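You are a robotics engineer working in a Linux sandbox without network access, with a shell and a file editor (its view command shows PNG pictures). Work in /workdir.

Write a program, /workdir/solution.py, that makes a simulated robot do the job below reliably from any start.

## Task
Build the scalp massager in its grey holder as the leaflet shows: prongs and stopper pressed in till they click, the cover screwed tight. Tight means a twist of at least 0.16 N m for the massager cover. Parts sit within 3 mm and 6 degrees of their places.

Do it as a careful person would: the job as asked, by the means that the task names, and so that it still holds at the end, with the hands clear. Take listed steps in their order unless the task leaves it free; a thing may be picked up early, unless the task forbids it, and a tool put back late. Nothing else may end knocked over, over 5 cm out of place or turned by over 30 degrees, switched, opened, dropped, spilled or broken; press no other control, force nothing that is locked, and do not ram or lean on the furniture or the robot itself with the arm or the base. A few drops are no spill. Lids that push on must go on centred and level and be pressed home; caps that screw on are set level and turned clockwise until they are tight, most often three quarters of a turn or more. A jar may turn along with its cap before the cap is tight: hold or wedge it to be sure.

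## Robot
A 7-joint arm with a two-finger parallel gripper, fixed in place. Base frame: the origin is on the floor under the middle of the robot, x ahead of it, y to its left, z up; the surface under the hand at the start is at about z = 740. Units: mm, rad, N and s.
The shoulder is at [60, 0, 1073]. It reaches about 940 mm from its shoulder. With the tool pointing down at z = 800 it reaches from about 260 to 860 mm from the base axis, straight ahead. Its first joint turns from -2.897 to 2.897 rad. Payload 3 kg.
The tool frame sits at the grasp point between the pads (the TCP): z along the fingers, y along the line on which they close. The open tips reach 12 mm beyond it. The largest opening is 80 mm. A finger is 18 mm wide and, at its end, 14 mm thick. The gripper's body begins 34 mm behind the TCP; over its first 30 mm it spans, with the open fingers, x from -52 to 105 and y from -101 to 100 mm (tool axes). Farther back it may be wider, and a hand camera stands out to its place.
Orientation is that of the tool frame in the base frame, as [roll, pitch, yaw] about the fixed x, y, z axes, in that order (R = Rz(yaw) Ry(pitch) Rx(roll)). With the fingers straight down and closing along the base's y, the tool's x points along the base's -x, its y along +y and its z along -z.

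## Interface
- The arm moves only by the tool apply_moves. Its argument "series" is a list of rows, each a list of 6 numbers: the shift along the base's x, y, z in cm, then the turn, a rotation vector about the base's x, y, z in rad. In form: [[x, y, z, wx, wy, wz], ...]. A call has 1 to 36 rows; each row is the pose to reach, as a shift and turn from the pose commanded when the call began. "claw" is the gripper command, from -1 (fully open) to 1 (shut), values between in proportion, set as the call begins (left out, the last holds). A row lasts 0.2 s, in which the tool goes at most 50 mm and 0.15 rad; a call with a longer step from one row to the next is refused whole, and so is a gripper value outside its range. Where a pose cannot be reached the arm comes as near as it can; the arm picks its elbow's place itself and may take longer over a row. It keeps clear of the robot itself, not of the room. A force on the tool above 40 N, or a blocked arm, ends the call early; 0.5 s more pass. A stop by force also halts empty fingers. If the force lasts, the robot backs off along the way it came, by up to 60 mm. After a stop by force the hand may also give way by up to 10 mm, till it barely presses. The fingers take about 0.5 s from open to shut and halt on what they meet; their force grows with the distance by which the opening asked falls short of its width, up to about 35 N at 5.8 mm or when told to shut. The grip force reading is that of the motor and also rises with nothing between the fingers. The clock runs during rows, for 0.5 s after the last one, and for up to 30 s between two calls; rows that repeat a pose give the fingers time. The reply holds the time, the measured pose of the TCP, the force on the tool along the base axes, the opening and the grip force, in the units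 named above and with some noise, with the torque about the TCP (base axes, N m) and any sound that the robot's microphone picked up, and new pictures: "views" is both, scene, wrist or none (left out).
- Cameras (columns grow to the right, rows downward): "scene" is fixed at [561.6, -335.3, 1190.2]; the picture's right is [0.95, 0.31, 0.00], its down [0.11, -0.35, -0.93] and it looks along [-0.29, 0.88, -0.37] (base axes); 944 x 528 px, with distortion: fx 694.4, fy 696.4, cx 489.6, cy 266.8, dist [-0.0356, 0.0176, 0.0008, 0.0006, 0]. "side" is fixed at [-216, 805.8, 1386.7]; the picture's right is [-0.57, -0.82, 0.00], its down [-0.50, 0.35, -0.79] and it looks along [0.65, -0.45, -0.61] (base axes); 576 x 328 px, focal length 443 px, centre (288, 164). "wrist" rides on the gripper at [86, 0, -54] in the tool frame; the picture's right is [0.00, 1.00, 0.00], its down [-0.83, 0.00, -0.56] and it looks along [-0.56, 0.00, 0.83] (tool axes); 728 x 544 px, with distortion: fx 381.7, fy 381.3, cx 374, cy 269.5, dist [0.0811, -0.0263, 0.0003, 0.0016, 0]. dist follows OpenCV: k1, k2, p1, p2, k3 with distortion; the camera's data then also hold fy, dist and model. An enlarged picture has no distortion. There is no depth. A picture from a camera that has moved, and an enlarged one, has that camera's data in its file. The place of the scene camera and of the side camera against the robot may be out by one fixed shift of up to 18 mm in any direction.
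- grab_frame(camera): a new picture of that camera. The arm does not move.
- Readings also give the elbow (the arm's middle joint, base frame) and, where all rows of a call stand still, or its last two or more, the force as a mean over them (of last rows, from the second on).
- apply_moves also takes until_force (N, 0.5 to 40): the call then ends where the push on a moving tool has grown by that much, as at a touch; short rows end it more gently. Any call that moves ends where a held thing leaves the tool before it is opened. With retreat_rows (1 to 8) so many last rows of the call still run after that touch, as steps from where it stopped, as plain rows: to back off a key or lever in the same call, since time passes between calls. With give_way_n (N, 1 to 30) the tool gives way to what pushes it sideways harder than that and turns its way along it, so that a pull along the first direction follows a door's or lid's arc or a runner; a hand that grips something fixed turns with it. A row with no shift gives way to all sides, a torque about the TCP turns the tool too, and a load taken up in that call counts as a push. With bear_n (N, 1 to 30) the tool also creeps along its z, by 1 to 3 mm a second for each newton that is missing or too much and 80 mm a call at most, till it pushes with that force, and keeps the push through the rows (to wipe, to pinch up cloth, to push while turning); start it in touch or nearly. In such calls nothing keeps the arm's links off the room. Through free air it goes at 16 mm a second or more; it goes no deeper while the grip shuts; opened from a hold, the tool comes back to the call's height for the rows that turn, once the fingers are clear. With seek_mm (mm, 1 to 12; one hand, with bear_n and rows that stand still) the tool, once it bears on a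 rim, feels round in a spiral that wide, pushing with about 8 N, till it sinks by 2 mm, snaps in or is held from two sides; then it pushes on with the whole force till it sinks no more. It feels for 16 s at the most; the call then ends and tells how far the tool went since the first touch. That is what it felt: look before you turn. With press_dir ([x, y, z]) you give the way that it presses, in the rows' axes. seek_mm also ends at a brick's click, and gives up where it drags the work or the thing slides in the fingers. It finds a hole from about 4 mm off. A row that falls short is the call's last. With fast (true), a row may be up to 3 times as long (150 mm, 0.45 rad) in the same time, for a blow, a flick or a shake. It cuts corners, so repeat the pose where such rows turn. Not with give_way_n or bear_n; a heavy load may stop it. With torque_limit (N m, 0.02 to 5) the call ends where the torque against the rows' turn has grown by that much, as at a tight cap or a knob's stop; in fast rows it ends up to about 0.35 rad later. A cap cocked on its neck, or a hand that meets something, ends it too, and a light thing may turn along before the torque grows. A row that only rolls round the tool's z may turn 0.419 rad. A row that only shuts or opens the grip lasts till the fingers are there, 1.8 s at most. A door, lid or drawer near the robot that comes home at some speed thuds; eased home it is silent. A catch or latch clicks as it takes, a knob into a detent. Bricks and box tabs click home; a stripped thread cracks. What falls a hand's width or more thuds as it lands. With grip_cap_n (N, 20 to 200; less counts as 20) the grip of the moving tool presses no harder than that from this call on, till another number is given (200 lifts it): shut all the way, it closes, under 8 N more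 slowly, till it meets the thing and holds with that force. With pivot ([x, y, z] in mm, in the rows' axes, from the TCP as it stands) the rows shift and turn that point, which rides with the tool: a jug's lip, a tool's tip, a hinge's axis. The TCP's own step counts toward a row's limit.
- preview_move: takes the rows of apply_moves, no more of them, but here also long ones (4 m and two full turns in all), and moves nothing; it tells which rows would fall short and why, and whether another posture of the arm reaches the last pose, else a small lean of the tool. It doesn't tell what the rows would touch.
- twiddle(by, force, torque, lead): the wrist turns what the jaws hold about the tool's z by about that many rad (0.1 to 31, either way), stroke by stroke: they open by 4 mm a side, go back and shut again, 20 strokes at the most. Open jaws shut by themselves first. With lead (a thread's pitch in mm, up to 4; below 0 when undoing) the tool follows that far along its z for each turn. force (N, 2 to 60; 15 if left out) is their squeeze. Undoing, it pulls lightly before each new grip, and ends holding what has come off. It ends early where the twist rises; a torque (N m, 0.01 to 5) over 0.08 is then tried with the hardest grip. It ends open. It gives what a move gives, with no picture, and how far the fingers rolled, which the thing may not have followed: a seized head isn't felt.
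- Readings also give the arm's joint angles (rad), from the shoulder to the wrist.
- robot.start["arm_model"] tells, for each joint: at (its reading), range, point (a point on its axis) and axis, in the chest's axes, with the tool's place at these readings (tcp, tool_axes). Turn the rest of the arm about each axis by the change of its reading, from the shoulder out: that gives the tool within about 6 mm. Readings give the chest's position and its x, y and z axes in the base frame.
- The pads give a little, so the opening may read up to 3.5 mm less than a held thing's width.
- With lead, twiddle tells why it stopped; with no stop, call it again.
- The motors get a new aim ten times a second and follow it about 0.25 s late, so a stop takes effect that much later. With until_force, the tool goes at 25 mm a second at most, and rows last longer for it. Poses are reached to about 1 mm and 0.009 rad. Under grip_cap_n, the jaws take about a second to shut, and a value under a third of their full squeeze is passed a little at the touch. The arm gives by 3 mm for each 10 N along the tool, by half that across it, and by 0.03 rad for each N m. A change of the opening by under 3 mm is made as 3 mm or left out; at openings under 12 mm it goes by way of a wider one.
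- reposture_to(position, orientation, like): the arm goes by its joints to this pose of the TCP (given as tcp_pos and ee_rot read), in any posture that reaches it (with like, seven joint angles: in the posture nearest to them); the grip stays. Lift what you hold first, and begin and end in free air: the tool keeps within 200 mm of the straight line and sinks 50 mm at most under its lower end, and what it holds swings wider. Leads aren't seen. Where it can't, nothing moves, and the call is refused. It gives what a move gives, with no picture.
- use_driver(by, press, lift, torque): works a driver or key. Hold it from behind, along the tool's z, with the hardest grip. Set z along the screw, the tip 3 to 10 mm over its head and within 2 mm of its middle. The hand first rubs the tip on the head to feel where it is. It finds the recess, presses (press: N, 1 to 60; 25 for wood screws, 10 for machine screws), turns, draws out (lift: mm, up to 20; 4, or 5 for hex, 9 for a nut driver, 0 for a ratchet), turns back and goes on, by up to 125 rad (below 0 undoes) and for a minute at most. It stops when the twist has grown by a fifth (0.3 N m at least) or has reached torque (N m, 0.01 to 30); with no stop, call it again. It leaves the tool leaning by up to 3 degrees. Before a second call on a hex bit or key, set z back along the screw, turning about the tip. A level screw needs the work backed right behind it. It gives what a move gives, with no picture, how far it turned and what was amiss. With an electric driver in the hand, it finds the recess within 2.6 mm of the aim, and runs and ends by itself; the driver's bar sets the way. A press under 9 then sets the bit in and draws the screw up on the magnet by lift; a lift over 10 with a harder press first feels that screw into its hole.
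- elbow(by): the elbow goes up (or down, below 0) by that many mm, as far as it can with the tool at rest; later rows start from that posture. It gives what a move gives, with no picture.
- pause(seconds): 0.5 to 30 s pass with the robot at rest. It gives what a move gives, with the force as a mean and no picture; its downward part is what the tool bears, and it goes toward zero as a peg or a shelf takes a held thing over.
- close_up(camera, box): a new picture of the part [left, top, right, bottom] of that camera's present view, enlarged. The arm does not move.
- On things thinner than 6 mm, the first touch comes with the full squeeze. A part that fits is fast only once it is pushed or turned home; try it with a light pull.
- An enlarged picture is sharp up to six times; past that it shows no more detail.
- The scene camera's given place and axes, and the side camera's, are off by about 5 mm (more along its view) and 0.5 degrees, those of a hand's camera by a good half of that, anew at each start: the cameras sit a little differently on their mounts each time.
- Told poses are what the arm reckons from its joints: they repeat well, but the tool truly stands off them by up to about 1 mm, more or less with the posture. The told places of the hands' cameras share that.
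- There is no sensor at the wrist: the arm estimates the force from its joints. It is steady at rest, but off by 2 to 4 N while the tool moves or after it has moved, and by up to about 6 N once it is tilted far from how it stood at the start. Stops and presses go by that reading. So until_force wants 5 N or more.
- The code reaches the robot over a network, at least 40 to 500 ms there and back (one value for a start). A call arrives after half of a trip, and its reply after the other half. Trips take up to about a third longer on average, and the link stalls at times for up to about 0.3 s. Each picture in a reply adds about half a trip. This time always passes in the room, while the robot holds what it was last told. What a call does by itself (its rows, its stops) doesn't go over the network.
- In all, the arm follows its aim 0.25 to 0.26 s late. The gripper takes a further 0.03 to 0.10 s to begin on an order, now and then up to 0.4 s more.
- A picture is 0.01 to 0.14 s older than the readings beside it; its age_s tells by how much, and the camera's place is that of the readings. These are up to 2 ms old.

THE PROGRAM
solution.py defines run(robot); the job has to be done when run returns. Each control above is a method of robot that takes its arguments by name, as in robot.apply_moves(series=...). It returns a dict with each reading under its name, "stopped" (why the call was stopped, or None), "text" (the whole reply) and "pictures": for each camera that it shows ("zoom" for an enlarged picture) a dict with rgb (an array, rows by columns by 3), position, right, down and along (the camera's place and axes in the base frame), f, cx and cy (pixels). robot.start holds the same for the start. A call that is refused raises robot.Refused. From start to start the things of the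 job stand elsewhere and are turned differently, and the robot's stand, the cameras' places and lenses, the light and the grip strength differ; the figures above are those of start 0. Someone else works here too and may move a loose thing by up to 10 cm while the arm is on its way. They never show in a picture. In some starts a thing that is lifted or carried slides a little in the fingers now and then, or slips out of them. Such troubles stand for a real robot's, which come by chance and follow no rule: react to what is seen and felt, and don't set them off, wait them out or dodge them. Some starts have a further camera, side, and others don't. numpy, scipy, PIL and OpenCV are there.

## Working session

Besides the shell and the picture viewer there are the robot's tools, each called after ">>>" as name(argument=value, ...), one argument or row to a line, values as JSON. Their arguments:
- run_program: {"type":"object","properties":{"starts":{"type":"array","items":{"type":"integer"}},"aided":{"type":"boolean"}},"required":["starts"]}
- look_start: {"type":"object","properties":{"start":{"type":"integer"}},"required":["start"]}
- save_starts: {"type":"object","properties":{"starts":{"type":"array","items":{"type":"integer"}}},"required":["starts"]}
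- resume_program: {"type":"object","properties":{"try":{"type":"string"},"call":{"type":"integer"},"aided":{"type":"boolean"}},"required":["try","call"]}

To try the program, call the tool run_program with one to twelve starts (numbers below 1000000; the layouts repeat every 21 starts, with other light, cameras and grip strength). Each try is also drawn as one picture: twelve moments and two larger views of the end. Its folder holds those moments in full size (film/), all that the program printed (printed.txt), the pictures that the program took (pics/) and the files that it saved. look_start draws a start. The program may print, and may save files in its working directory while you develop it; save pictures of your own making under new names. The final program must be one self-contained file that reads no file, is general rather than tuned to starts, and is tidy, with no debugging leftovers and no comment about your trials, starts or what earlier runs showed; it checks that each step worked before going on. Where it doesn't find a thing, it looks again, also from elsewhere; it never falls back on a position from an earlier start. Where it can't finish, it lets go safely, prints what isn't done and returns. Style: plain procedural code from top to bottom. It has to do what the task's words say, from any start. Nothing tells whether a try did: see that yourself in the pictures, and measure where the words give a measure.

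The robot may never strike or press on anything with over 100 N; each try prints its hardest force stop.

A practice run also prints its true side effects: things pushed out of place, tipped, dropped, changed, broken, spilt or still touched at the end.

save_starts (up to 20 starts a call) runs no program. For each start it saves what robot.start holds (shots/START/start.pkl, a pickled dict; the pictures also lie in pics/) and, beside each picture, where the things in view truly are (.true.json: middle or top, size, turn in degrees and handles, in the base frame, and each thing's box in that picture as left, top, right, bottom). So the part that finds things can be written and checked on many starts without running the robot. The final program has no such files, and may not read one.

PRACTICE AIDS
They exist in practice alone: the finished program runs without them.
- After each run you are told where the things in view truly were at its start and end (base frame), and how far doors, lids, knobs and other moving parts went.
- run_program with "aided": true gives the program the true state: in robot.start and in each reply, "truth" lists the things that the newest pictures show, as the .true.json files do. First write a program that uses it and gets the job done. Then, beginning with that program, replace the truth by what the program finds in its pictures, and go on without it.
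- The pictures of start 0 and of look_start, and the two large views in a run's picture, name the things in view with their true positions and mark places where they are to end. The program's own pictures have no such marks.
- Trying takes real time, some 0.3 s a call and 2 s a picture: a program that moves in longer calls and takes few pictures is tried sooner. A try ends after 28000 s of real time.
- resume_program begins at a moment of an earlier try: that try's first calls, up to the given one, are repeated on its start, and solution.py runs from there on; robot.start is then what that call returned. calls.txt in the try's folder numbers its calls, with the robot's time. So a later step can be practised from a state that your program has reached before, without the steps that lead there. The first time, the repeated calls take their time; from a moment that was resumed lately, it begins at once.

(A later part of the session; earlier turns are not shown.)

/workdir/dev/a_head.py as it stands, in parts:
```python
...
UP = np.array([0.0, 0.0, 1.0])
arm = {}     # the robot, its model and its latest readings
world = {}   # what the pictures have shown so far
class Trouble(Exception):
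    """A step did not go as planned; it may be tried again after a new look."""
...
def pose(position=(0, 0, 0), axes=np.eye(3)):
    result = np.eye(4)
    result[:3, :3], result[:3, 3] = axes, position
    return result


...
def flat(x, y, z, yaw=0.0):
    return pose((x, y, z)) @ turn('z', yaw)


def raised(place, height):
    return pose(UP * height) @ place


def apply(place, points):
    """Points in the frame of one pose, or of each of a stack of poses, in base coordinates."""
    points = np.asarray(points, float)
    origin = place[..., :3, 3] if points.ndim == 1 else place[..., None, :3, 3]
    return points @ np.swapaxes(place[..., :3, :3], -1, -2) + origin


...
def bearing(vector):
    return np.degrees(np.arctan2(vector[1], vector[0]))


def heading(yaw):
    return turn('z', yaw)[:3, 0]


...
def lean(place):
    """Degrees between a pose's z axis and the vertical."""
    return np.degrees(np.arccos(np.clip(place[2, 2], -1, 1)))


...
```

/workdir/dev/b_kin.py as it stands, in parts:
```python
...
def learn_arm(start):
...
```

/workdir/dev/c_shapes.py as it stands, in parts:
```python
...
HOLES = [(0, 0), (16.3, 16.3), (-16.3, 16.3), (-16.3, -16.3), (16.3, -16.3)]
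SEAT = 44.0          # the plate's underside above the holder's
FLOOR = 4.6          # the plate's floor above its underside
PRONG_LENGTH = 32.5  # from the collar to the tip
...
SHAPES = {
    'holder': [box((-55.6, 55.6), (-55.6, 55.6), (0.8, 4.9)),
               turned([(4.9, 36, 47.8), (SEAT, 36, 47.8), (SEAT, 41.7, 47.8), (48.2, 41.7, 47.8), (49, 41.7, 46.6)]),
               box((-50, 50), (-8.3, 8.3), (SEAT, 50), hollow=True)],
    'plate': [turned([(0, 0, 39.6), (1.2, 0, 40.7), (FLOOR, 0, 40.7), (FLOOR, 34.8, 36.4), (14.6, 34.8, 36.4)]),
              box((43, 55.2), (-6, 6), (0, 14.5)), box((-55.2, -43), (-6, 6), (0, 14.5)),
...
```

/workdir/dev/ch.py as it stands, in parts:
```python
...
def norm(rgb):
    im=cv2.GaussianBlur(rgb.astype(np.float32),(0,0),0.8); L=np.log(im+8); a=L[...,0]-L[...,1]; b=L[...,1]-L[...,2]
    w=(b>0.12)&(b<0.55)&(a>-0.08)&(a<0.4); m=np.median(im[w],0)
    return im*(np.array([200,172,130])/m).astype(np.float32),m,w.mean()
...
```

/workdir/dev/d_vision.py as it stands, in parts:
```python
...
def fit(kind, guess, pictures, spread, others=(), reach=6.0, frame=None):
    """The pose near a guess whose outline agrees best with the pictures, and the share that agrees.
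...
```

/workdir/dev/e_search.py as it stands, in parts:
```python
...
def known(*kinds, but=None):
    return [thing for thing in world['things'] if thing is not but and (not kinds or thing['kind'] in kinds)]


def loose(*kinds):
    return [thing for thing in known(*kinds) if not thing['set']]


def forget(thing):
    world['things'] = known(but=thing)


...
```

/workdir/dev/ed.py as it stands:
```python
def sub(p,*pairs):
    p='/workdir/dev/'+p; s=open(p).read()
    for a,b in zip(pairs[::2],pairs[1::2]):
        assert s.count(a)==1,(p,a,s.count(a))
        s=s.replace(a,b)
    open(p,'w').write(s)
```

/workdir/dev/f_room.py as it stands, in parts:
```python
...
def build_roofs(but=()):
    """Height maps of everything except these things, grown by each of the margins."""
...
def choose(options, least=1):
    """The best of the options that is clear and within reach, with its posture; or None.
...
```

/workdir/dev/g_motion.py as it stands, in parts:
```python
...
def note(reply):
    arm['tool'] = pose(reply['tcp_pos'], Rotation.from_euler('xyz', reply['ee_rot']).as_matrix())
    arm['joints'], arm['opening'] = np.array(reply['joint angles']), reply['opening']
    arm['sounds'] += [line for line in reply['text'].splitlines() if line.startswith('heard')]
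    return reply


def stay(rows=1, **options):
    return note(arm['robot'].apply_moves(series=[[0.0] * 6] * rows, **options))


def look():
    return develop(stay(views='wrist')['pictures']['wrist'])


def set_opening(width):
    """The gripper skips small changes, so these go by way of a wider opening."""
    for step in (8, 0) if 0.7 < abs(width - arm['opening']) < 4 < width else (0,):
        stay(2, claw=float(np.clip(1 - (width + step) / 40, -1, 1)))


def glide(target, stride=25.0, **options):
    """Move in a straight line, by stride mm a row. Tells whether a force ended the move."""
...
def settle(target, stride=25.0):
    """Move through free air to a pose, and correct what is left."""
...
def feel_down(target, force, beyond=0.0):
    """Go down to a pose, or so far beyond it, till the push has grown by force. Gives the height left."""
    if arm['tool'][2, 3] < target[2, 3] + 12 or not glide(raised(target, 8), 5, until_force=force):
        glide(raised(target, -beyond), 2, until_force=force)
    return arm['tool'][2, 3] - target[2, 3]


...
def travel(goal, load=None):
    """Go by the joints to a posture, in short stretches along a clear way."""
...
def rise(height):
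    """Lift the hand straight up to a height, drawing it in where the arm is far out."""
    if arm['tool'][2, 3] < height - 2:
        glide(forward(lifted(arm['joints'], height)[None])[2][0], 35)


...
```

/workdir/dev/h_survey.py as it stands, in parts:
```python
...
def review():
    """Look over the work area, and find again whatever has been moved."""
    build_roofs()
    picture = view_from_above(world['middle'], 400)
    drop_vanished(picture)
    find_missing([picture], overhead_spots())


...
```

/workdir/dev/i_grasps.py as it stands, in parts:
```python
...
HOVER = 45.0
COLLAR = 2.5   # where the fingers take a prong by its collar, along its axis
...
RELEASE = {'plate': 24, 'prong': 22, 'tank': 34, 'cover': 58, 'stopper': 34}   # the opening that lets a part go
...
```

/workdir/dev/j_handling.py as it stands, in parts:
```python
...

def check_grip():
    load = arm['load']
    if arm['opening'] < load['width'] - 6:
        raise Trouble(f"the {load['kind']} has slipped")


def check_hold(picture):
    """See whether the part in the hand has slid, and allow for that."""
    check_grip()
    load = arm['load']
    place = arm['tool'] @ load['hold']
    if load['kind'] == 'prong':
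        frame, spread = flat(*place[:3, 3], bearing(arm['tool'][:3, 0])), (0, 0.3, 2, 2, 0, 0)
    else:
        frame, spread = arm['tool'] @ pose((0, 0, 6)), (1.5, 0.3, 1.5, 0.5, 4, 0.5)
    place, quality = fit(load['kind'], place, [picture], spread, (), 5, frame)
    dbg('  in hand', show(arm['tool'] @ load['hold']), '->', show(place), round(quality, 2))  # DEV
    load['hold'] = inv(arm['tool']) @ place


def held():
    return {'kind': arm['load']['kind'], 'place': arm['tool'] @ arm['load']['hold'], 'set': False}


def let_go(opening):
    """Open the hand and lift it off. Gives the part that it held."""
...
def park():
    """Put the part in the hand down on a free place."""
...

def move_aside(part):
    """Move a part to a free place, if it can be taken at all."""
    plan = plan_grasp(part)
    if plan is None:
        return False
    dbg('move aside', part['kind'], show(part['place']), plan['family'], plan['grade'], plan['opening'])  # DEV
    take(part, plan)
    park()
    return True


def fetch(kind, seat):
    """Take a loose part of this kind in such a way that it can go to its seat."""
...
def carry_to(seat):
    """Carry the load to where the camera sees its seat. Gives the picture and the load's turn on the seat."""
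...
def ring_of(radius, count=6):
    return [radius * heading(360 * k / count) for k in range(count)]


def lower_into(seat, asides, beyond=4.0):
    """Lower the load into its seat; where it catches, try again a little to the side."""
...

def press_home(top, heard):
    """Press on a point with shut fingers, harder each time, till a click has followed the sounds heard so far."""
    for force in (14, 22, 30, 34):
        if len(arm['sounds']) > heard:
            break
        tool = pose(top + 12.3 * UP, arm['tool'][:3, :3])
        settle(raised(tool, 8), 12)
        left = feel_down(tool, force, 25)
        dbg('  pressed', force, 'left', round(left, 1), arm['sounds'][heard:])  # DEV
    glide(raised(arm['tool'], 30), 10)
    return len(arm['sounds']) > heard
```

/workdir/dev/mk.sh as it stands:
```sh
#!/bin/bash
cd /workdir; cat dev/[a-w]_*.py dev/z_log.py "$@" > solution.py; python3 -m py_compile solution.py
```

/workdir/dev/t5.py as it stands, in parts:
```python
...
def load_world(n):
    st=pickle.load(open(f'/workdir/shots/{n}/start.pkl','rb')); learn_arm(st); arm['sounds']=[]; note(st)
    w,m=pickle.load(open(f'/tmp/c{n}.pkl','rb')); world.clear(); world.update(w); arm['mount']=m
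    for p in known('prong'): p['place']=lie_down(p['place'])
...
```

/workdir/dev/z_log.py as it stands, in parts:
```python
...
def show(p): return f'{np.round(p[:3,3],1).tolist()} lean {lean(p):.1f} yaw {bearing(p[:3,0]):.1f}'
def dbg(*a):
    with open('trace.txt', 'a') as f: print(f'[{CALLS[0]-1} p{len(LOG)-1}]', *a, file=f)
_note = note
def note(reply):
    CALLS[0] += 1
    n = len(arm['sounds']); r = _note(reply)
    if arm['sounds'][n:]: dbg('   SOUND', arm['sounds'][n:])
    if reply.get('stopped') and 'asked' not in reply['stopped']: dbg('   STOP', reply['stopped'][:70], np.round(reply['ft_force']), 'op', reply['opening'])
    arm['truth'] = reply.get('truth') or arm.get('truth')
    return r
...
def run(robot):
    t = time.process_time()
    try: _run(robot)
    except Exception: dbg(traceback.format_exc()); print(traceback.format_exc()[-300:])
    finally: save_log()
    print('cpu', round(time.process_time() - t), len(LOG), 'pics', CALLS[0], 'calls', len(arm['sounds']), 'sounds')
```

>>> run_program(
  starts=[7],
  aided=true,
)

```text
start 7: the program ran to its end; ended at 460 s after 317 calls; force stops 0; side effects: none; picture: runs/020_start7/film.png
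truly, at the start (base frame, mm): prong plate middle [126.0, 473.0, 747.0], turned 17.0 degrees; oil tank middle [253.0, 584.0, 776.0], turned -177.0 degrees; roller prong middle [395.0, 618.0, 746.0], turned 11.0 degrees; roller prong middle [487.0, 477.0, 746.0], turned 18.0 degrees; roller prong middle [325.0, 628.0, 746.0], turned -20.0 degrees; roller prong middle [554.0, 318.0, 746.0], turned -55.0 degrees; roller prong middle [561.0, 454.0, 746.0], turned 3.0 degrees; massager cover middle [538.0, 582.0, 774.0], turned -117.0 degrees; filler stopper middle [525.0, 365.0, 783.0], turned 180.0 degrees; address label middle [-25.0, 463.0, 815.0], turned 0.0 degrees; label feeder middle [-25.0, 506.0, 777.0], turned 0.0 degrees; massager leaflet middle [348.0, 768.0, 873.0], turned 2.0 degrees; prong block middle [440.0, 365.0, 760.0], turned 0.0 degrees; balm tin middle [-45.0, 355.0, 750.0], turned 0.0 degrees; pink mailer right inner wall middle [-137.0, 439.0, 741.0], turned to 0.0 degrees (shut 90.0, open 0.0)
truly, at the end (base frame, mm): prong plate middle [380.0, 511.0, 791.0], turned 180.0 degrees; oil tank middle [253.0, 584.0, 776.0], turned -177.0 degrees; roller prong middle [363.0, 495.0, 781.0], turned 59.0 degrees; roller prong middle [487.0, 477.0, 746.0], turned 18.0 degrees; roller prong middle [380.0, 511.0, 781.0], turned -22.0 degrees; roller prong middle [218.0, 499.0, 746.0], turned 77.0 degrees; roller prong middle [396.0, 494.0, 781.0], turned -83.0 degrees; massager cover middle [538.0, 582.0, 774.0], turned -117.0 degrees; filler stopper middle [525.0, 365.0, 783.0], turned 180.0 degrees; prong block middle [440.0, 365.0, 760.0], turned 0.0 degrees; address label middle [-25.0, 463.0, 815.0], turned 0.0 degrees; label feeder middle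 [-25.0, 506.0, 777.0], turned 0.0 degrees; balm tin middle [-45.0, 355.0, 750.0], turned 0.0 degrees; massager leaflet middle [348.0, 768.0, 873.0], turned 2.0 degrees; pink mailer right inner wall middle [-137.0, 439.0, 741.0], turned to 0.0 degrees (shut 90.0, open 0.0); pink mailer right outer wall middle [-202.0, 439.0, 741.0], turned to -0.0 degrees (shut 90.0, open 0.0)
truly, parts that move: pink mailer right inner wall turns from 90 (shut) to 0 (open) degrees: 0 at the start, 0 to 0 on the way, 0 at the end; pink mailer right wall top turns from 90 (shut) to 0 (open) degrees: 0 at the start, 0 to 0 on the way, 0 at the end; pink mailer right outer wall turns from 90 (shut) to 0 (open) degrees: -0 at the start, -0 to -0 on the way, -0 at the end
 load)
    ~~~~~~^^^^^^^^^^^^^^^^^^^^^^
  File "solution.py", line 831, in travel
    if all(map(swing_to, stops)):
       ~~~^^^^^^^^^^^^^^^^^^^^^^
  File "solution.py", line 819, in swing_to
    raise Trouble('the arm met something on its way')
<run_path>.Trouble: the arm met something on its way

cpu 49 46 pics 318 calls 3 sounds
```

```bash
cd /workdir; sed -n 5,200p runs/020_start7/trace.txt | cut -c1-170 | grep -v '^ \+\(File\|~\|try\)'
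```

```text
[30 p11] fetch plate [124.9, 472.9, 740.4] lean 0.0 yaw 17.2 (0, 0) 5 28
[34 p12]   hover plate [124.9, 472.9, 740.4] lean 0.0 yaw 17.2 -> [125.5, 473.6, 739.9] lean 0.0 yaw 17.0 0.94
[43 p12]   grip 11.5 left -0.0 off [-0.3  0.2  0.2]
[44 p13]   held [125.5, 473.6, 739.9] lean 0.0 yaw 17.0 -> [125.4, 473.4, 740.0] lean 0.0 yaw 17.6 0.84
[49 p14]   in hand [324.6, 510.8, 830.2] lean 0.1 yaw 179.9 -> [323.5, 510.7, 830.3] lean 0.2 yaw 179.8 0.91
[49 p14]   refit holder [379.5, 510.2, 740.0] lean 0.0 yaw 0.0 -> [379.1, 510.1, 740.0] lean 0.0 yaw 0.1 0.02
[56 p14]   lowered plate [0. 0. 0.] left 0.3
[61 p15]   refit plate [379.9, 510.5, 784.6] lean 0.4 yaw 179.8 -> [379.6, 510.7, 784.3] lean 0.4 yaw 179.4 0.93
[63 p16] move aside prong [323.9, 635.6, 747.0] lean 83.1 yaw 95.2 (1, 0) 2 25
[67 p17]   hover prong [323.9, 635.6, 747.0] lean 83.1 yaw 95.2 -> [323.6, 635.9, 747.0] lean 83.1 yaw 95.4 0.92
[76 p17]   grip 12.9 left 0.5 off [-0.5  0.2 -0.5]
[77 p18]   held [323.6, 635.9, 747.0] lean 83.1 yaw 95.4 -> [322.7, 635.4, 746.9] lean 83.1 yaw 96.5 0.84
[85 p18]   parked [242.8, 467.5, 746.9] lean 83.0 yaw -120.0 left 0.0
[89 p19] fetch prong [242.8, 467.8, 746.9] lean 83.0 yaw -120.0 (1, 38) 5 25
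[94 p20]   hover prong [242.8, 467.8, 746.9] lean 83.0 yaw -120.0 -> [241.7, 468.9, 747.0] lean 83.1 yaw -120.6 0.96
[103 p20]   grip 12.9 left -0.8 off [-0.5 -0.9  0.6]
[104 p21]   held [241.7, 468.9, 747.0] lean 83.1 yaw -120.6 -> [240.6, 469.5, 747.0] lean 83.1 yaw -121.3 0.88
[111 p22]   in hand [400.9, 489.4, 870.4] lean 0.1 yaw 134.5 -> [400.2, 488.8, 869.0] lean 1.5 yaw 134.5 0.85
[111 p22]   refit plate [379.6, 510.7, 784.3] lean 0.0 yaw 179.4 -> [379.5, 511.3, 784.7] lean 0.0 yaw 179.8 0.66
[119 p22]   lowered prong [0. 0. 0.] left 0.5
[124 p23]   refit plate [379.5, 511.3, 784.7] lean 0.0 yaw 179.8 -> [379.0, 511.1, 784.6] lean 0.0 yaw 179.5 0.95
[124 p23]   refit head [379.5, 511.3, 789.3] lean 0.0 yaw 179.8 -> [378.0, 511.3, 788.9] lean 0.5 yaw 179.8 1.0
[128 p23]   pressed 14 left 1.0 []
[132 p23]    SOUND ['heard: snap']
[132 p23]   pressed 22 left -0.3 ['heard: snap']
[135 p24] move aside prong [390.1, 625.0, 747.0] lean 83.1 yaw 126.2 (1, -14) 3 25
[139 p25]   hover prong [390.1, 625.0, 747.0] lean 83.1 yaw 126.2 -> [390.2, 625.3, 747.0] lean 83.1 yaw 126.3 0.95
[148 p25]   grip 12.9 left -0.2 off [-0.1  0.   0.1]
[149 p26]   held [390.2, 625.3, 747.0] lean 83.1 yaw 126.3 -> [389.4, 625.2, 747.0] lean 83.1 yaw 126.7 0.85
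[159 p26]   parked [168.8, 506.4, 746.9] lean 83.0 yaw -90.0 left 2.2
[163 p27] fetch prong [169.7, 506.2, 746.9] lean 83.0 yaw -90.0 (1, 38) 5 25
[167 p28]   hover prong [169.7, 506.2, 746.9] lean 83.0 yaw -90.0 -> [168.5, 507.9, 747.0] lean 83.1 yaw -90.1 0.93
[175 p28]   grip 12.9 left -0.7 off [-0.2  0.6  0.6]
[176 p29]   held [168.5, 507.9, 747.0] lean 83.1 yaw -90.1 -> [168.7, 508.0, 747.0] lean 83.1 yaw -90.0 0.86
[184 p30]   in hand [383.8, 516.0, 871.0] lean 0.1 yaw -135.6 -> [383.9, 515.9, 871.5] lean 0.2 yaw -135.6 0.88
[184 p30]   refit plate [379.0, 511.1, 784.6] lean 0.0 yaw 179.5 -> [379.1, 510.6, 784.9] lean 0.0 yaw 179.3 0.81
[192 p30]   lowered prong [0. 0. 0.] left 0.0
[198 p31]   refit plate [379.1, 510.6, 784.9] lean 0.0 yaw 179.3 -> [379.5, 510.9, 784.5] lean 0.0 yaw 179.5 0.88
[198 p31]   refit head [362.6, 494.5, 789.5] lean 0.0 yaw 179.3 -> [362.6, 494.3, 789.5] lean 0.0 yaw 179.3 1.0
[200 p31]   pressed 14 left 0.3 []
[204 p31]    SOUND ['heard: snap']
[204 p31]   pressed 22 left -0.7 ['heard: snap']
[207 p32] move aside prong [557.1, 447.4, 747.0] lean 83.1 yaw -112.5 (1, 0) 5 25
[211 p33]   hover prong [557.1, 447.4, 747.0] lean 83.1 yaw -112.5 -> [557.2, 446.5, 747.0] lean 83.1 yaw -112.3 0.92
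[220 p33]   grip 12.9 left -0.2 off [-0.2 -0.3  0.2]
[221 p34]   held [557.2, 446.5, 747.0] lean 83.1 yaw -112.3 -> [556.9, 447.4, 747.0] lean 83.1 yaw -112.5 0.85
[231 p34]   parked [176.8, 458.4, 746.9] lean 83.0 yaw -90.0 left -0.0
[235 p35] fetch prong [176.8, 458.3, 746.9] lean 83.0 yaw -90.0 (1, 38) 5 25
[239 p36]   hover prong [176.8, 458.3, 746.9] lean 83.0 yaw -90.0 -> [176.6, 458.9, 747.0] lean 83.1 yaw -90.1 0.94
[248 p36]   grip 12.9 left -0.1 off [-0.4 -0.3 -0.3]
[249 p37]   held [176.6, 458.9, 747.0] lean 83.1 yaw -90.1 -> [175.8, 458.7, 747.0] lean 83.1 yaw -90.6 0.82
[256 p38]   in hand [416.6, 473.4, 870.8] lean 0.2 yaw 134.7 -> [415.8, 472.6, 871.1] lean 0.3 yaw 134.7 0.82
[256 p38]   refit plate [379.5, 510.9, 784.5] lean 0.0 yaw 179.5 -> [378.7, 511.7, 784.8] lean 0.0 yaw 179.6 0.52
[264 p38]   lowered prong [0. 0. 0.] left 0.2
[269 p39]   refit plate [378.7, 511.7, 784.8] lean 0.0 yaw 179.6 -> [379.1, 510.8, 784.5] lean 0.0 yaw 179.3 0.92
[269 p39]   refit head [394.9, 495.3, 789.4] lean 0.0 yaw 179.6 -> [394.2, 494.0, 788.6] lean 0.4 yaw 179.6 1.0
[273 p39]    SOUND ['heard: snap']
[273 p39]   pressed 14 left 0.1 ['heard: snap']
[276 p40] move aside prong [545.6, 317.1, 747.0] lean 83.1 yaw -170.5 (1, 0) 2 25
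[279 p41]   hover prong [545.6, 317.1, 747.0] lean 83.1 yaw -170.5 -> [545.5, 316.8, 747.0] lean 83.1 yaw -170.4 0.96
[288 p41]   grip 8.5 left 0.3 off [ 0.5  0.  -0.4]
[289 p42]   held [545.3, 319.6, 747.0] lean 83.1 yaw 174.6 -> [543.9, 319.6, 747.0] lean 83.1 yaw 172.6 0.35
[297 p42]   parked [176.8, 458.4, 746.9] lean 83.0 yaw -90.0 left 0.2
[301 p43] fetch prong [177.1, 458.0, 746.9] lean 83.0 yaw -90.0 (1, 38) 5 25
[305 p44]   hover prong [177.1, 458.0, 746.9] lean 83.0 yaw -90.0 -> [176.1, 459.2, 747.0] lean 83.1 yaw -89.7 0.96
[314 p44]   grip 12.9 left -0.3 off [-0.3  0.4  0. ]
[315 p45]   held [176.1, 459.2, 747.0] lean 83.1 yaw -89.7 -> [176.2, 459.1, 747.0] lean 83.1 yaw -89.5 0.8
[317 p45]    STOP the held thing left the tool; the commanded pose is now the measured o [-0. -1. -4.] op 0.0
[317 p45] Traceback (most recent call last):
    place_prong(hole)
    picture, spin = carry_to(plate['place'] @ entered)
    travel(plan['joints'], load)
    if all(map(swing_to, stops)):
    raise Trouble('the arm met something on its way')
<run_path>.Trouble: the arm met something on its way
```

```bash
cd /workdir
python3 - <<'E'
exec(open('/workdir/dev/ed.py').read())
sub('j_handling.py',"(0, 0.3, 2, 2, 0, 0)","(0, 1, 2, 2, 0, 0)",
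"""def check_grip():
    load = arm['load']
    if arm['opening'] < load['width'] - 6:
        raise Trouble(f"the {load['kind']} has slipped")
""","""def holding():
    return arm['load'] is not None and arm['opening'] > arm['load']['width'] - 6


def check_grip():
    if not holding():
        raise Trouble(f"the {arm['load']['kind']} has slipped out of the fingers")
""",
"""def move_aside(part):""","""def recover():
    \"\"\"After a step that went wrong, get the hand clear and empty.\"\"\"
    stay(2)
    rise(min(arm['tool'][2, 3] + HOVER, 930))
    if holding():
        park()
    arm['load'] = None


def move_aside(part):""",
"""def press_home(top, heard):
    \"\"\"Press on a point with shut fingers, harder each time, till a click has followed the sounds heard so far.\"\"\"
    for force in (14, 22, 30, 34):
        if len(arm['sounds']) > heard:
            break
        tool = pose(top + 12.3 * UP, arm['tool'][:3, :3])
        settle(raised(tool, 8), 12)
        left = feel_down(tool, force, 25)
        dbg('  pressed', force, 'left', round(left, 1), arm['sounds'][heard:])  # DEV
    glide(raised(arm['tool'], 30), 10)
    return len(arm['sounds']) > heard
""","")
sub('g_motion.py',"""    arm['sounds'] += [line for line in reply['text'].splitlines() if line.startswith('heard')]
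""","""    heard = [line for line in reply['text'].splitlines() if line.startswith('heard')]
    arm['clicks'] += sum('snap' in line or 'click' in line for line in heard)
""",
"""        raise Trouble('the arm met something on its way')""","""        raise Trouble(f"the arm was stopped on its way: {reply['stopped'].split(';')[0]}")""")
sub('z_log.py',"""    n = len(arm['sounds']); r = _note(reply)
    if arm['sounds'][n:]: dbg('   SOUND', arm['sounds'][n:])
""","""    r = _note(reply)
    if 'heard' in r['text']: dbg('   SOUND', [l for l in r['text'].splitlines() if 'heard' in l])
""","len(arm['sounds']), 'sounds'","arm['clicks'], 'clicks'")
E
cat > dev/k_job.py <<'E'


# ---------------------------------------------------------------- the steps of the leaflet

TANK_SEAT = 5.0       # heights above the plate's underside: the tank's foot,
COVER_START = 11.5    # the cover's rim where the thread begins,
COVER_SEAT = 5.0      # and where it is tight
TWIST = 0.25          # N m; tight is 0.16 or more


def built(kind):
    """The part of this kind that was built in last."""
    return [thing for thing in known(kind) if thing['set']][-1]


def refit(thing, picture, look_for=None, spread=(1.5, 1.5, 0.3, 0, 0, 1)):
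    """Correct the place of a thing by a close picture. Tells whether the picture shows it."""
    others = known(but=thing) + ([held()] if holding() else [])
    if look_for == 'heads':
        others = [other for other in others if other['kind'] != 'prong']
    place, quality = fit(look_for or thing['kind'], thing['place'], [picture], spread, others, 4)
    dbg('  refit', look_for or thing['kind'], show(thing['place']), '->', show(place), round(quality, 2))  # DEV
    if quality > 0.35:
        thing['place'] = place
    return quality > 0.35


def confirm(part, seat, picture, look_for=None):
    """Count a part as built in if a picture shows it in its seat."""
    part['set'] = False
    if not refit(part, picture, look_for, (2, 2, 2, 2, 2, 2)):
        forget(part)
        raise Trouble(f"the {part['kind']} is not where it was put")
    if np.linalg.norm((part['place'] - seat)[:3, 3]) > 3 or lean(part['place']) > 3:
        raise Trouble(f"the {part['kind']} does not sit in its place")
    part['place'], part['set'] = flat(*part['place'][:3, 3], bearing(part['place'][:3, 0])), True


def hover_over(point, opening):
    """Bring the upright hand to where it can go straight down to a point, and take a picture."""
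    options = [{'route': [raised(tool, HOVER), tool], 'opening': opening, 'cost': 0}
               for tool in (hand_down(point, yaw) for yaw in range(0, 360, 15))]
    build_roofs()
    plan = choose(options)
    if plan is None:
        raise Trouble('the hand cannot get over the holder')
    set_opening(opening)
    travel(plan['joints'])
    return look()


def clear_holder():
    """Prongs that lie in the holder or close to it would be out of reach once the plate is in."""
    while True:
        review()
        near = [prong for prong in loose('prong') if np.linalg.norm((prong['place'][:3, 3] - world['middle'])[:2]) < 85]
        if not any(map(move_aside, near)):
            return


def place_plate():
    seat = raised(built('holder')['place'], SEAT)
    fetch('plate', seat)
    _, spin = carry_to(seat)
    lower_into(seat @ spin, ring_of(1.8))
    plate = let_go(RELEASE['plate'])
    confirm(plate, seat, hover_over(apply(seat, (0, 0, 35)), 30))


def place_prong(hole):
    plate = built('plate')
    entered = pose((*hole, FLOOR + PRONG_LENGTH - 9))
    fetch('prong', plate['place'] @ entered)
    picture, spin = carry_to(plate['place'] @ entered)
    refit(plate, picture)
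    along = heading(bearing(arm['tool'][:3, 0]))
    lower_into(plate['place'] @ entered @ spin, [step * along for step in (3, -3, 6, -6)], 0)
    prong = let_go(RELEASE['prong'])
    prong['place'], prong['clicks'] = plate['place'] @ pose((*hole, FLOOR)), arm['clicks']
    picture = hover_over(apply(prong['place'], (0, 0, 33)), 0)
    refit(plate, picture)
    confirm(prong, plate['place'] @ pose((*hole, FLOOR)), picture, 'head')


def press_home(kind):
    """Press on the part with the shut fingers, harder each time, till it clicks."""
    part = built(kind)
    top = apply(part['place'], (0, 0, SHAPES[kind][0]['profile'][-1, 0] + 12.3))
    if np.linalg.norm(arm['tool'][:3, 3] - top) > HOVER + 8 or arm['opening'] > 2:
        hover_over(top + 4 * UP, 0)
    tool = pose(top, arm['tool'][:3, :3])
    for force in (16, 24, 32):
        if arm['clicks'] == part['clicks']:
            settle(raised(tool, 8), 12)
            left = feel_down(tool, force, 25)
            dbg('  pressed', force, 'left', round(left, 1))  # DEV
    glide(raised(tool, HOVER), 12)
    if arm['clicks'] == part['clicks']:
        raise Trouble(f'the {kind} does not click')


def place_tank():
    plate = built('plate')
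    fetch('tank', raised(plate['place'], TANK_SEAT))
    picture, spin = carry_to(raised(plate['place'], TANK_SEAT))
    refit(plate, picture, 'heads')
    seat = raised(plate['place'], TANK_SEAT)
    lower_into(seat @ spin, ring_of(1.6))
    tank = let_go(RELEASE['tank'])
    confirm(tank, seat, hover_over(apply(seat, (0, 0, 90)), 34))


def place_cover():
    plate, tank = built('plate'), built('tank')
    seat = raised(plate['place'], COVER_START)
    fetch('cover', seat)
    picture, spin = carry_to(seat)
    refit(tank, picture)
    seat[:2, 3] = (tank['place'][:2, 3] + plate['place'][:2, 3]) / 2
    lower_into(seat @ spin, ring_of(1.5))
    cover = let_go(RELEASE['cover'])
    confirm(cover, seat, hover_over(apply(seat, (0, 0, 82)), RELEASE['cover']))


def screw_cover():
    cover, plate = built('cover'), built('plate')
    if np.linalg.norm(arm['tool'][:3, 3] - apply(cover['place'], (0, 0, 82 + HOVER))) > 8:
        refit(cover, hover_over(apply(cover['place'], (0, 0, 82)), RELEASE['cover']), spread=(1.5, 1.5, 4, 0, 0, 0))
    tool = pose(apply(cover['place'], (0, 0, 64.5)), arm['tool'][:3, :3])
    settle(raised(tool, 25))
    if feel_down(tool, 8) > 2.5:
        raise Trouble('the fingers do not get round the knob of the cover')
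    for _ in range(5):
        reason = note(arm['robot'].twiddle(by=6.3, force=30, torque=TWIST, lead=3))['stopped']
        dbg('  twiddle', reason, arm['tool'][:3, 3], arm['joints'][6])  # DEV
        if reason:
            break
    set_opening(RELEASE['cover'])
    glide(raised(arm['tool'], 60), 12)
    seat = raised(plate['place'], COVER_SEAT)
    refit(cover, look(), spread=(1.5, 1.5, 6, 0, 0, 0))
    if 'torque' not in (reason or '') or abs(cover['place'][2, 3] - seat[2, 3]) > 2.5:
        raise Trouble('the cover is not screwed home')


def place_stopper():
    tank = built('tank')
    fetch('stopper', raised(tank['place'], 73))
    picture, spin = carry_to(raised(tank['place'], 73))
    refit(tank, picture)
    seat, clicks = raised(tank['place'], 73), arm['clicks']
    lower_into(seat @ spin, ring_of(1.2))
    stopper = let_go(RELEASE['stopper'])
    stopper['clicks'] = clicks
    confirm(stopper, seat, hover_over(apply(seat, (0, 0, 30)), 0))


def attempt(step, *arguments):
    """Do a step; where it goes wrong, empty the hand and try again."""
    for tries_left in reversed(range(6)):
        try:
            if tries_left < 5:
                recover()
            return step(*arguments)
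        except (Trouble, arm['robot'].Refused) as trouble:
            dbg('TROUBLE', step.__name__, trouble)  # DEV
            print(f'{trouble}; trying again' if tries_left else trouble)
    raise Trouble(f"{step.__name__.replace('_', ' ')} failed")


def run(robot):
    arm.update(robot=robot, clicks=0, mount=np.eye(4), gain=1.0, load=None)
    world['things'] = []
    learn_arm(robot.start)
    note(robot.start)
    steps = [(survey,), (clear_holder,), (place_plate,)]
    for hole in HOLES:
        steps += [(place_prong, hole), (press_home, 'prong')]
    steps += [(place_tank,), (place_cover,), (screw_cover,), (place_stopper,), (press_home, 'stopper')]
    try:
        for step in steps:
            attempt(*step)
        print('The massager is built.')
    except Trouble as trouble:
        print('Not done:', trouble)
    rise(1000)
E
sed -i "s/arm\['sounds'\]=\[\]/arm['clicks']=0/" dev/t5.py; dev/mk.sh
```

```text
(no output)
```

>>> run_program(
  starts=[7,2,8],
)

```text
start 7: the program ran to its end; ended at 1056 s after 749 calls; force stops 0; side effects: none; picture: runs/021_start7/film.png
truly, at the start (base frame, mm): prong plate middle [126.0, 473.0, 747.0], turned 17.0 degrees; oil tank middle [253.0, 584.0, 776.0], turned -177.0 degrees; roller prong middle [395.0, 618.0, 746.0], turned 11.0 degrees; roller prong middle [487.0, 477.0, 746.0], turned 18.0 degrees; roller prong middle [325.0, 628.0, 746.0], turned -20.0 degrees; roller prong middle [554.0, 318.0, 746.0], turned -55.0 degrees; roller prong middle [561.0, 454.0, 746.0], turned 3.0 degrees; massager cover middle [538.0, 582.0, 774.0], turned -117.0 degrees; filler stopper middle [525.0, 365.0, 783.0], turned 180.0 degrees; address label middle [-25.0, 463.0, 815.0],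 turned 0.0 degrees; label feeder middle [-25.0, 506.0, 777.0], turned 0.0 degrees; massager leaflet middle [348.0, 768.0, 873.0], turned 2.0 degrees; prong block middle [440.0, 365.0, 760.0], turned 0.0 degrees; balm tin middle [-45.0, 355.0, 750.0], turned 0.0 degrees; pink mailer right inner wall middle [-137.0, 439.0, 741.0], turned to 0.0 degrees (shut 90.0, open 0.0)
truly, at the end (base frame, mm): prong plate middle [380.0, 511.0, 791.0], turned -179.0 degrees; oil tank middle [380.0, 511.0, 825.0], turned -155.0 degrees; massager cover middle [380.0, 511.0, 823.0], turned -160.0 degrees; filler stopper middle [380.0, 511.0, 864.0], turned -160.0 degrees; prong block middle [440.0, 365.0, 760.0], turned 0.0 degrees; massager leaflet middle [348.0, 768.0, 873.0], turned 2.0 degrees; address label middle [-25.0, 463.0, 815.0], turned 0.0 degrees
truly, parts that move: pink mailer right inner wall turns from 90 (shut) to 0 (open) degrees: 0 at the start, 0 to 0 on the way, 0 at the end; pink mailer right wall top turns from 90 (shut) to 0 (open) degrees: 0 at the start, 0 to 0 on the way, 0 at the end
the tank does not go into its place; trying again
the tank does not go into its place; trying again
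the stopper does not go into its place; trying again
The massager is built.
cpu 79 84 pics 750 calls 6 clicks

start 2: the program ran to its end; ended at 170 s after 107 calls; force stops 0; side effects: ap prong is still touched; picture: runs/021_start2/film.png
truly, at the start (base frame, mm): prong plate middle [31.0, 570.0, 747.0], turned 2.0 degrees; oil tank middle [321.0, 763.0, 776.0], turned -161.0 degrees; roller prong middle [414.0, 528.0, 746.0], turned 68.0 degrees; roller prong middle [224.0, 767.0, 746.0], turned 118.0 degrees; roller prong middle [95.0, 456.0, 746.0], turned -168.0 degrees; roller prong middle [402.0, 473.0, 746.0], turned -39.0 degrees; roller prong middle [152.0, 753.0, 746.0], turned 9.0 degrees; massager cover middle [398.0, 616.0, 774.0], turned 9.0 degrees; filler stopper middle [364.0, 525.0, 783.0], turned -179.0 degrees; prong block middle [279.0, 523.0, 760.0], turned 1.0 degrees
truly, at the end (base frame, mm): prong plate middle [231.0, 660.0, 791.0], turned 0.0 degrees; oil tank middle [321.0, 763.0, 776.0], turned -161.0 degrees; roller prong middle [414.0, 528.0, 746.0], turned 68.0 degrees; roller prong middle [224.0, 767.0, 746.0], turned 118.0 degrees; roller prong middle [217.0, 558.0, 987.0], turned -144.0 degrees; roller prong middle [402.0, 473.0, 746.0], turned -39.0 degrees; roller prong middle [152.0, 753.0, 746.0], turned 9.0 degrees; massager cover middle [398.0, 616.0, 774.0], turned 9.0 degrees; filler stopper middle [364.0, 525.0, 783.0], turned -179.0 degrees; prong block middle [279.0, 523.0, 760.0], turned 1.0 degrees; massager leaflet middle [160.0, 931.0, 873.0], turned 4.0 degrees; address label middle [-175.0, 613.0, 815.0], turned 0.0 degrees
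truly, parts that move: pink mailer right inner wall turns from 90 (shut) to 0 (open) degrees: 0 at the start, 0 to 0 on the way, 0 at the end; pink mailer right wall top turns from 90 (shut) to 0 (open) degrees: 0 at the start, 0 to 0 on the way, 0 at the end; pink mailer right outer wall turns from 90 (shut) to 0 (open) degrees: -0 at the start, -0 to -0 on the way, -0 at the end
the plate is no longer where it was; trying again
the arm does not take the posture that is needed; trying again
the arm does not take the posture that is needed; trying again
the arm does not take the posture that is needed; trying again
the arm does not take the posture that is needed; trying again
the arm does not take the posture that is needed; trying again
the arm does not take the posture that is needed
Not done: place prong failed
cpu 28 21 pics 96 calls 0 clicks

start 8: the program ran to its end; ended at 187 s after 122 calls; force stops 0; side effects: ap prong is still touched; picture: runs/021_start8/film.png
truly, at the start (base frame, mm): prong plate middle [133.0, 537.0, 747.0], turned 4.0 degrees; oil tank middle [265.0, 594.0, 776.0], turned -103.0 degrees; roller prong middle [461.0, 606.0, 746.0], turned 90.0 degrees; roller prong middle [120.0, 385.0, 746.0], turned -49.0 degrees; roller prong middle [301.0, 330.0, 746.0], turned -6.0 degrees; roller prong middle [372.0, 614.0, 746.0], turned 122.0 degrees; roller prong middle [366.0, 590.0, 746.0], turned 62.0 degrees; massager cover middle [535.0, 455.0, 774.0], turned -71.0 degrees; filler stopper middle [547.0, 355.0, 783.0], turned -176.0 degrees; prong block middle [462.0, 350.0, 760.0], turned 4.0 degrees; address label middle [-25.0, 463.0, 815.0], turned 0.0 degrees; balm tin middle [-45.0, 355.0, 750.0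], turned 0.0 degrees; label feeder middle [-25.0, 506.0, 777.0], turned 0.0 degrees
truly, at the end (base frame, mm): prong plate middle [381.0, 510.0, 791.0], turned 0.0 degrees; oil tank middle [265.0, 594.0, 776.0], turned -103.0 degrees; roller prong middle [461.0, 606.0, 746.0], turned 90.0 degrees; roller prong middle [120.0, 385.0, 746.0], turned -49.0 degrees; roller prong middle [379.0, 417.0, 987.0], turned 151.0 degrees; roller prong middle [372.0, 614.0, 746.0], turned 122.0 degrees; roller prong middle [347.0, 585.0, 746.0], turned 95.0 degrees; massager cover middle [535.0, 455.0, 774.0], turned -71.0 degrees; filler stopper middle [547.0, 355.0, 783.0], turned -176.0 degrees; prong block middle [462.0, 350.0, 760.0], turned 4.0 degrees; massager leaflet middle [350.0, 787.0, 873.0], turned 9.0 degrees; address label middle [-25.0, 463.0, 815.0], turned 0.0 degrees
truly, parts that move: pink mailer right inner wall turns from 90 (shut) to 0 (open) degrees: 0 at the start, 0 to 0 on the way, 0 at the end; pink mailer right wall top turns from 90 (shut) to 0 (open) degrees: 0 at the start, 0 to 0 on the way, 0 at the end
the way to the prong is not as planned; trying again
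the prong is not between the fingers; trying again
the arm does not take the posture that is needed; trying again
the arm does not take the posture that is needed; trying again
the arm does not take the posture that is needed; trying again
the arm does not take the posture that is needed; trying again
the arm does not take the posture that is needed; trying again
the arm does not take the posture that is needed
Not done: place prong failed
cpu 33 23 pics 111 calls 0 clicks
```

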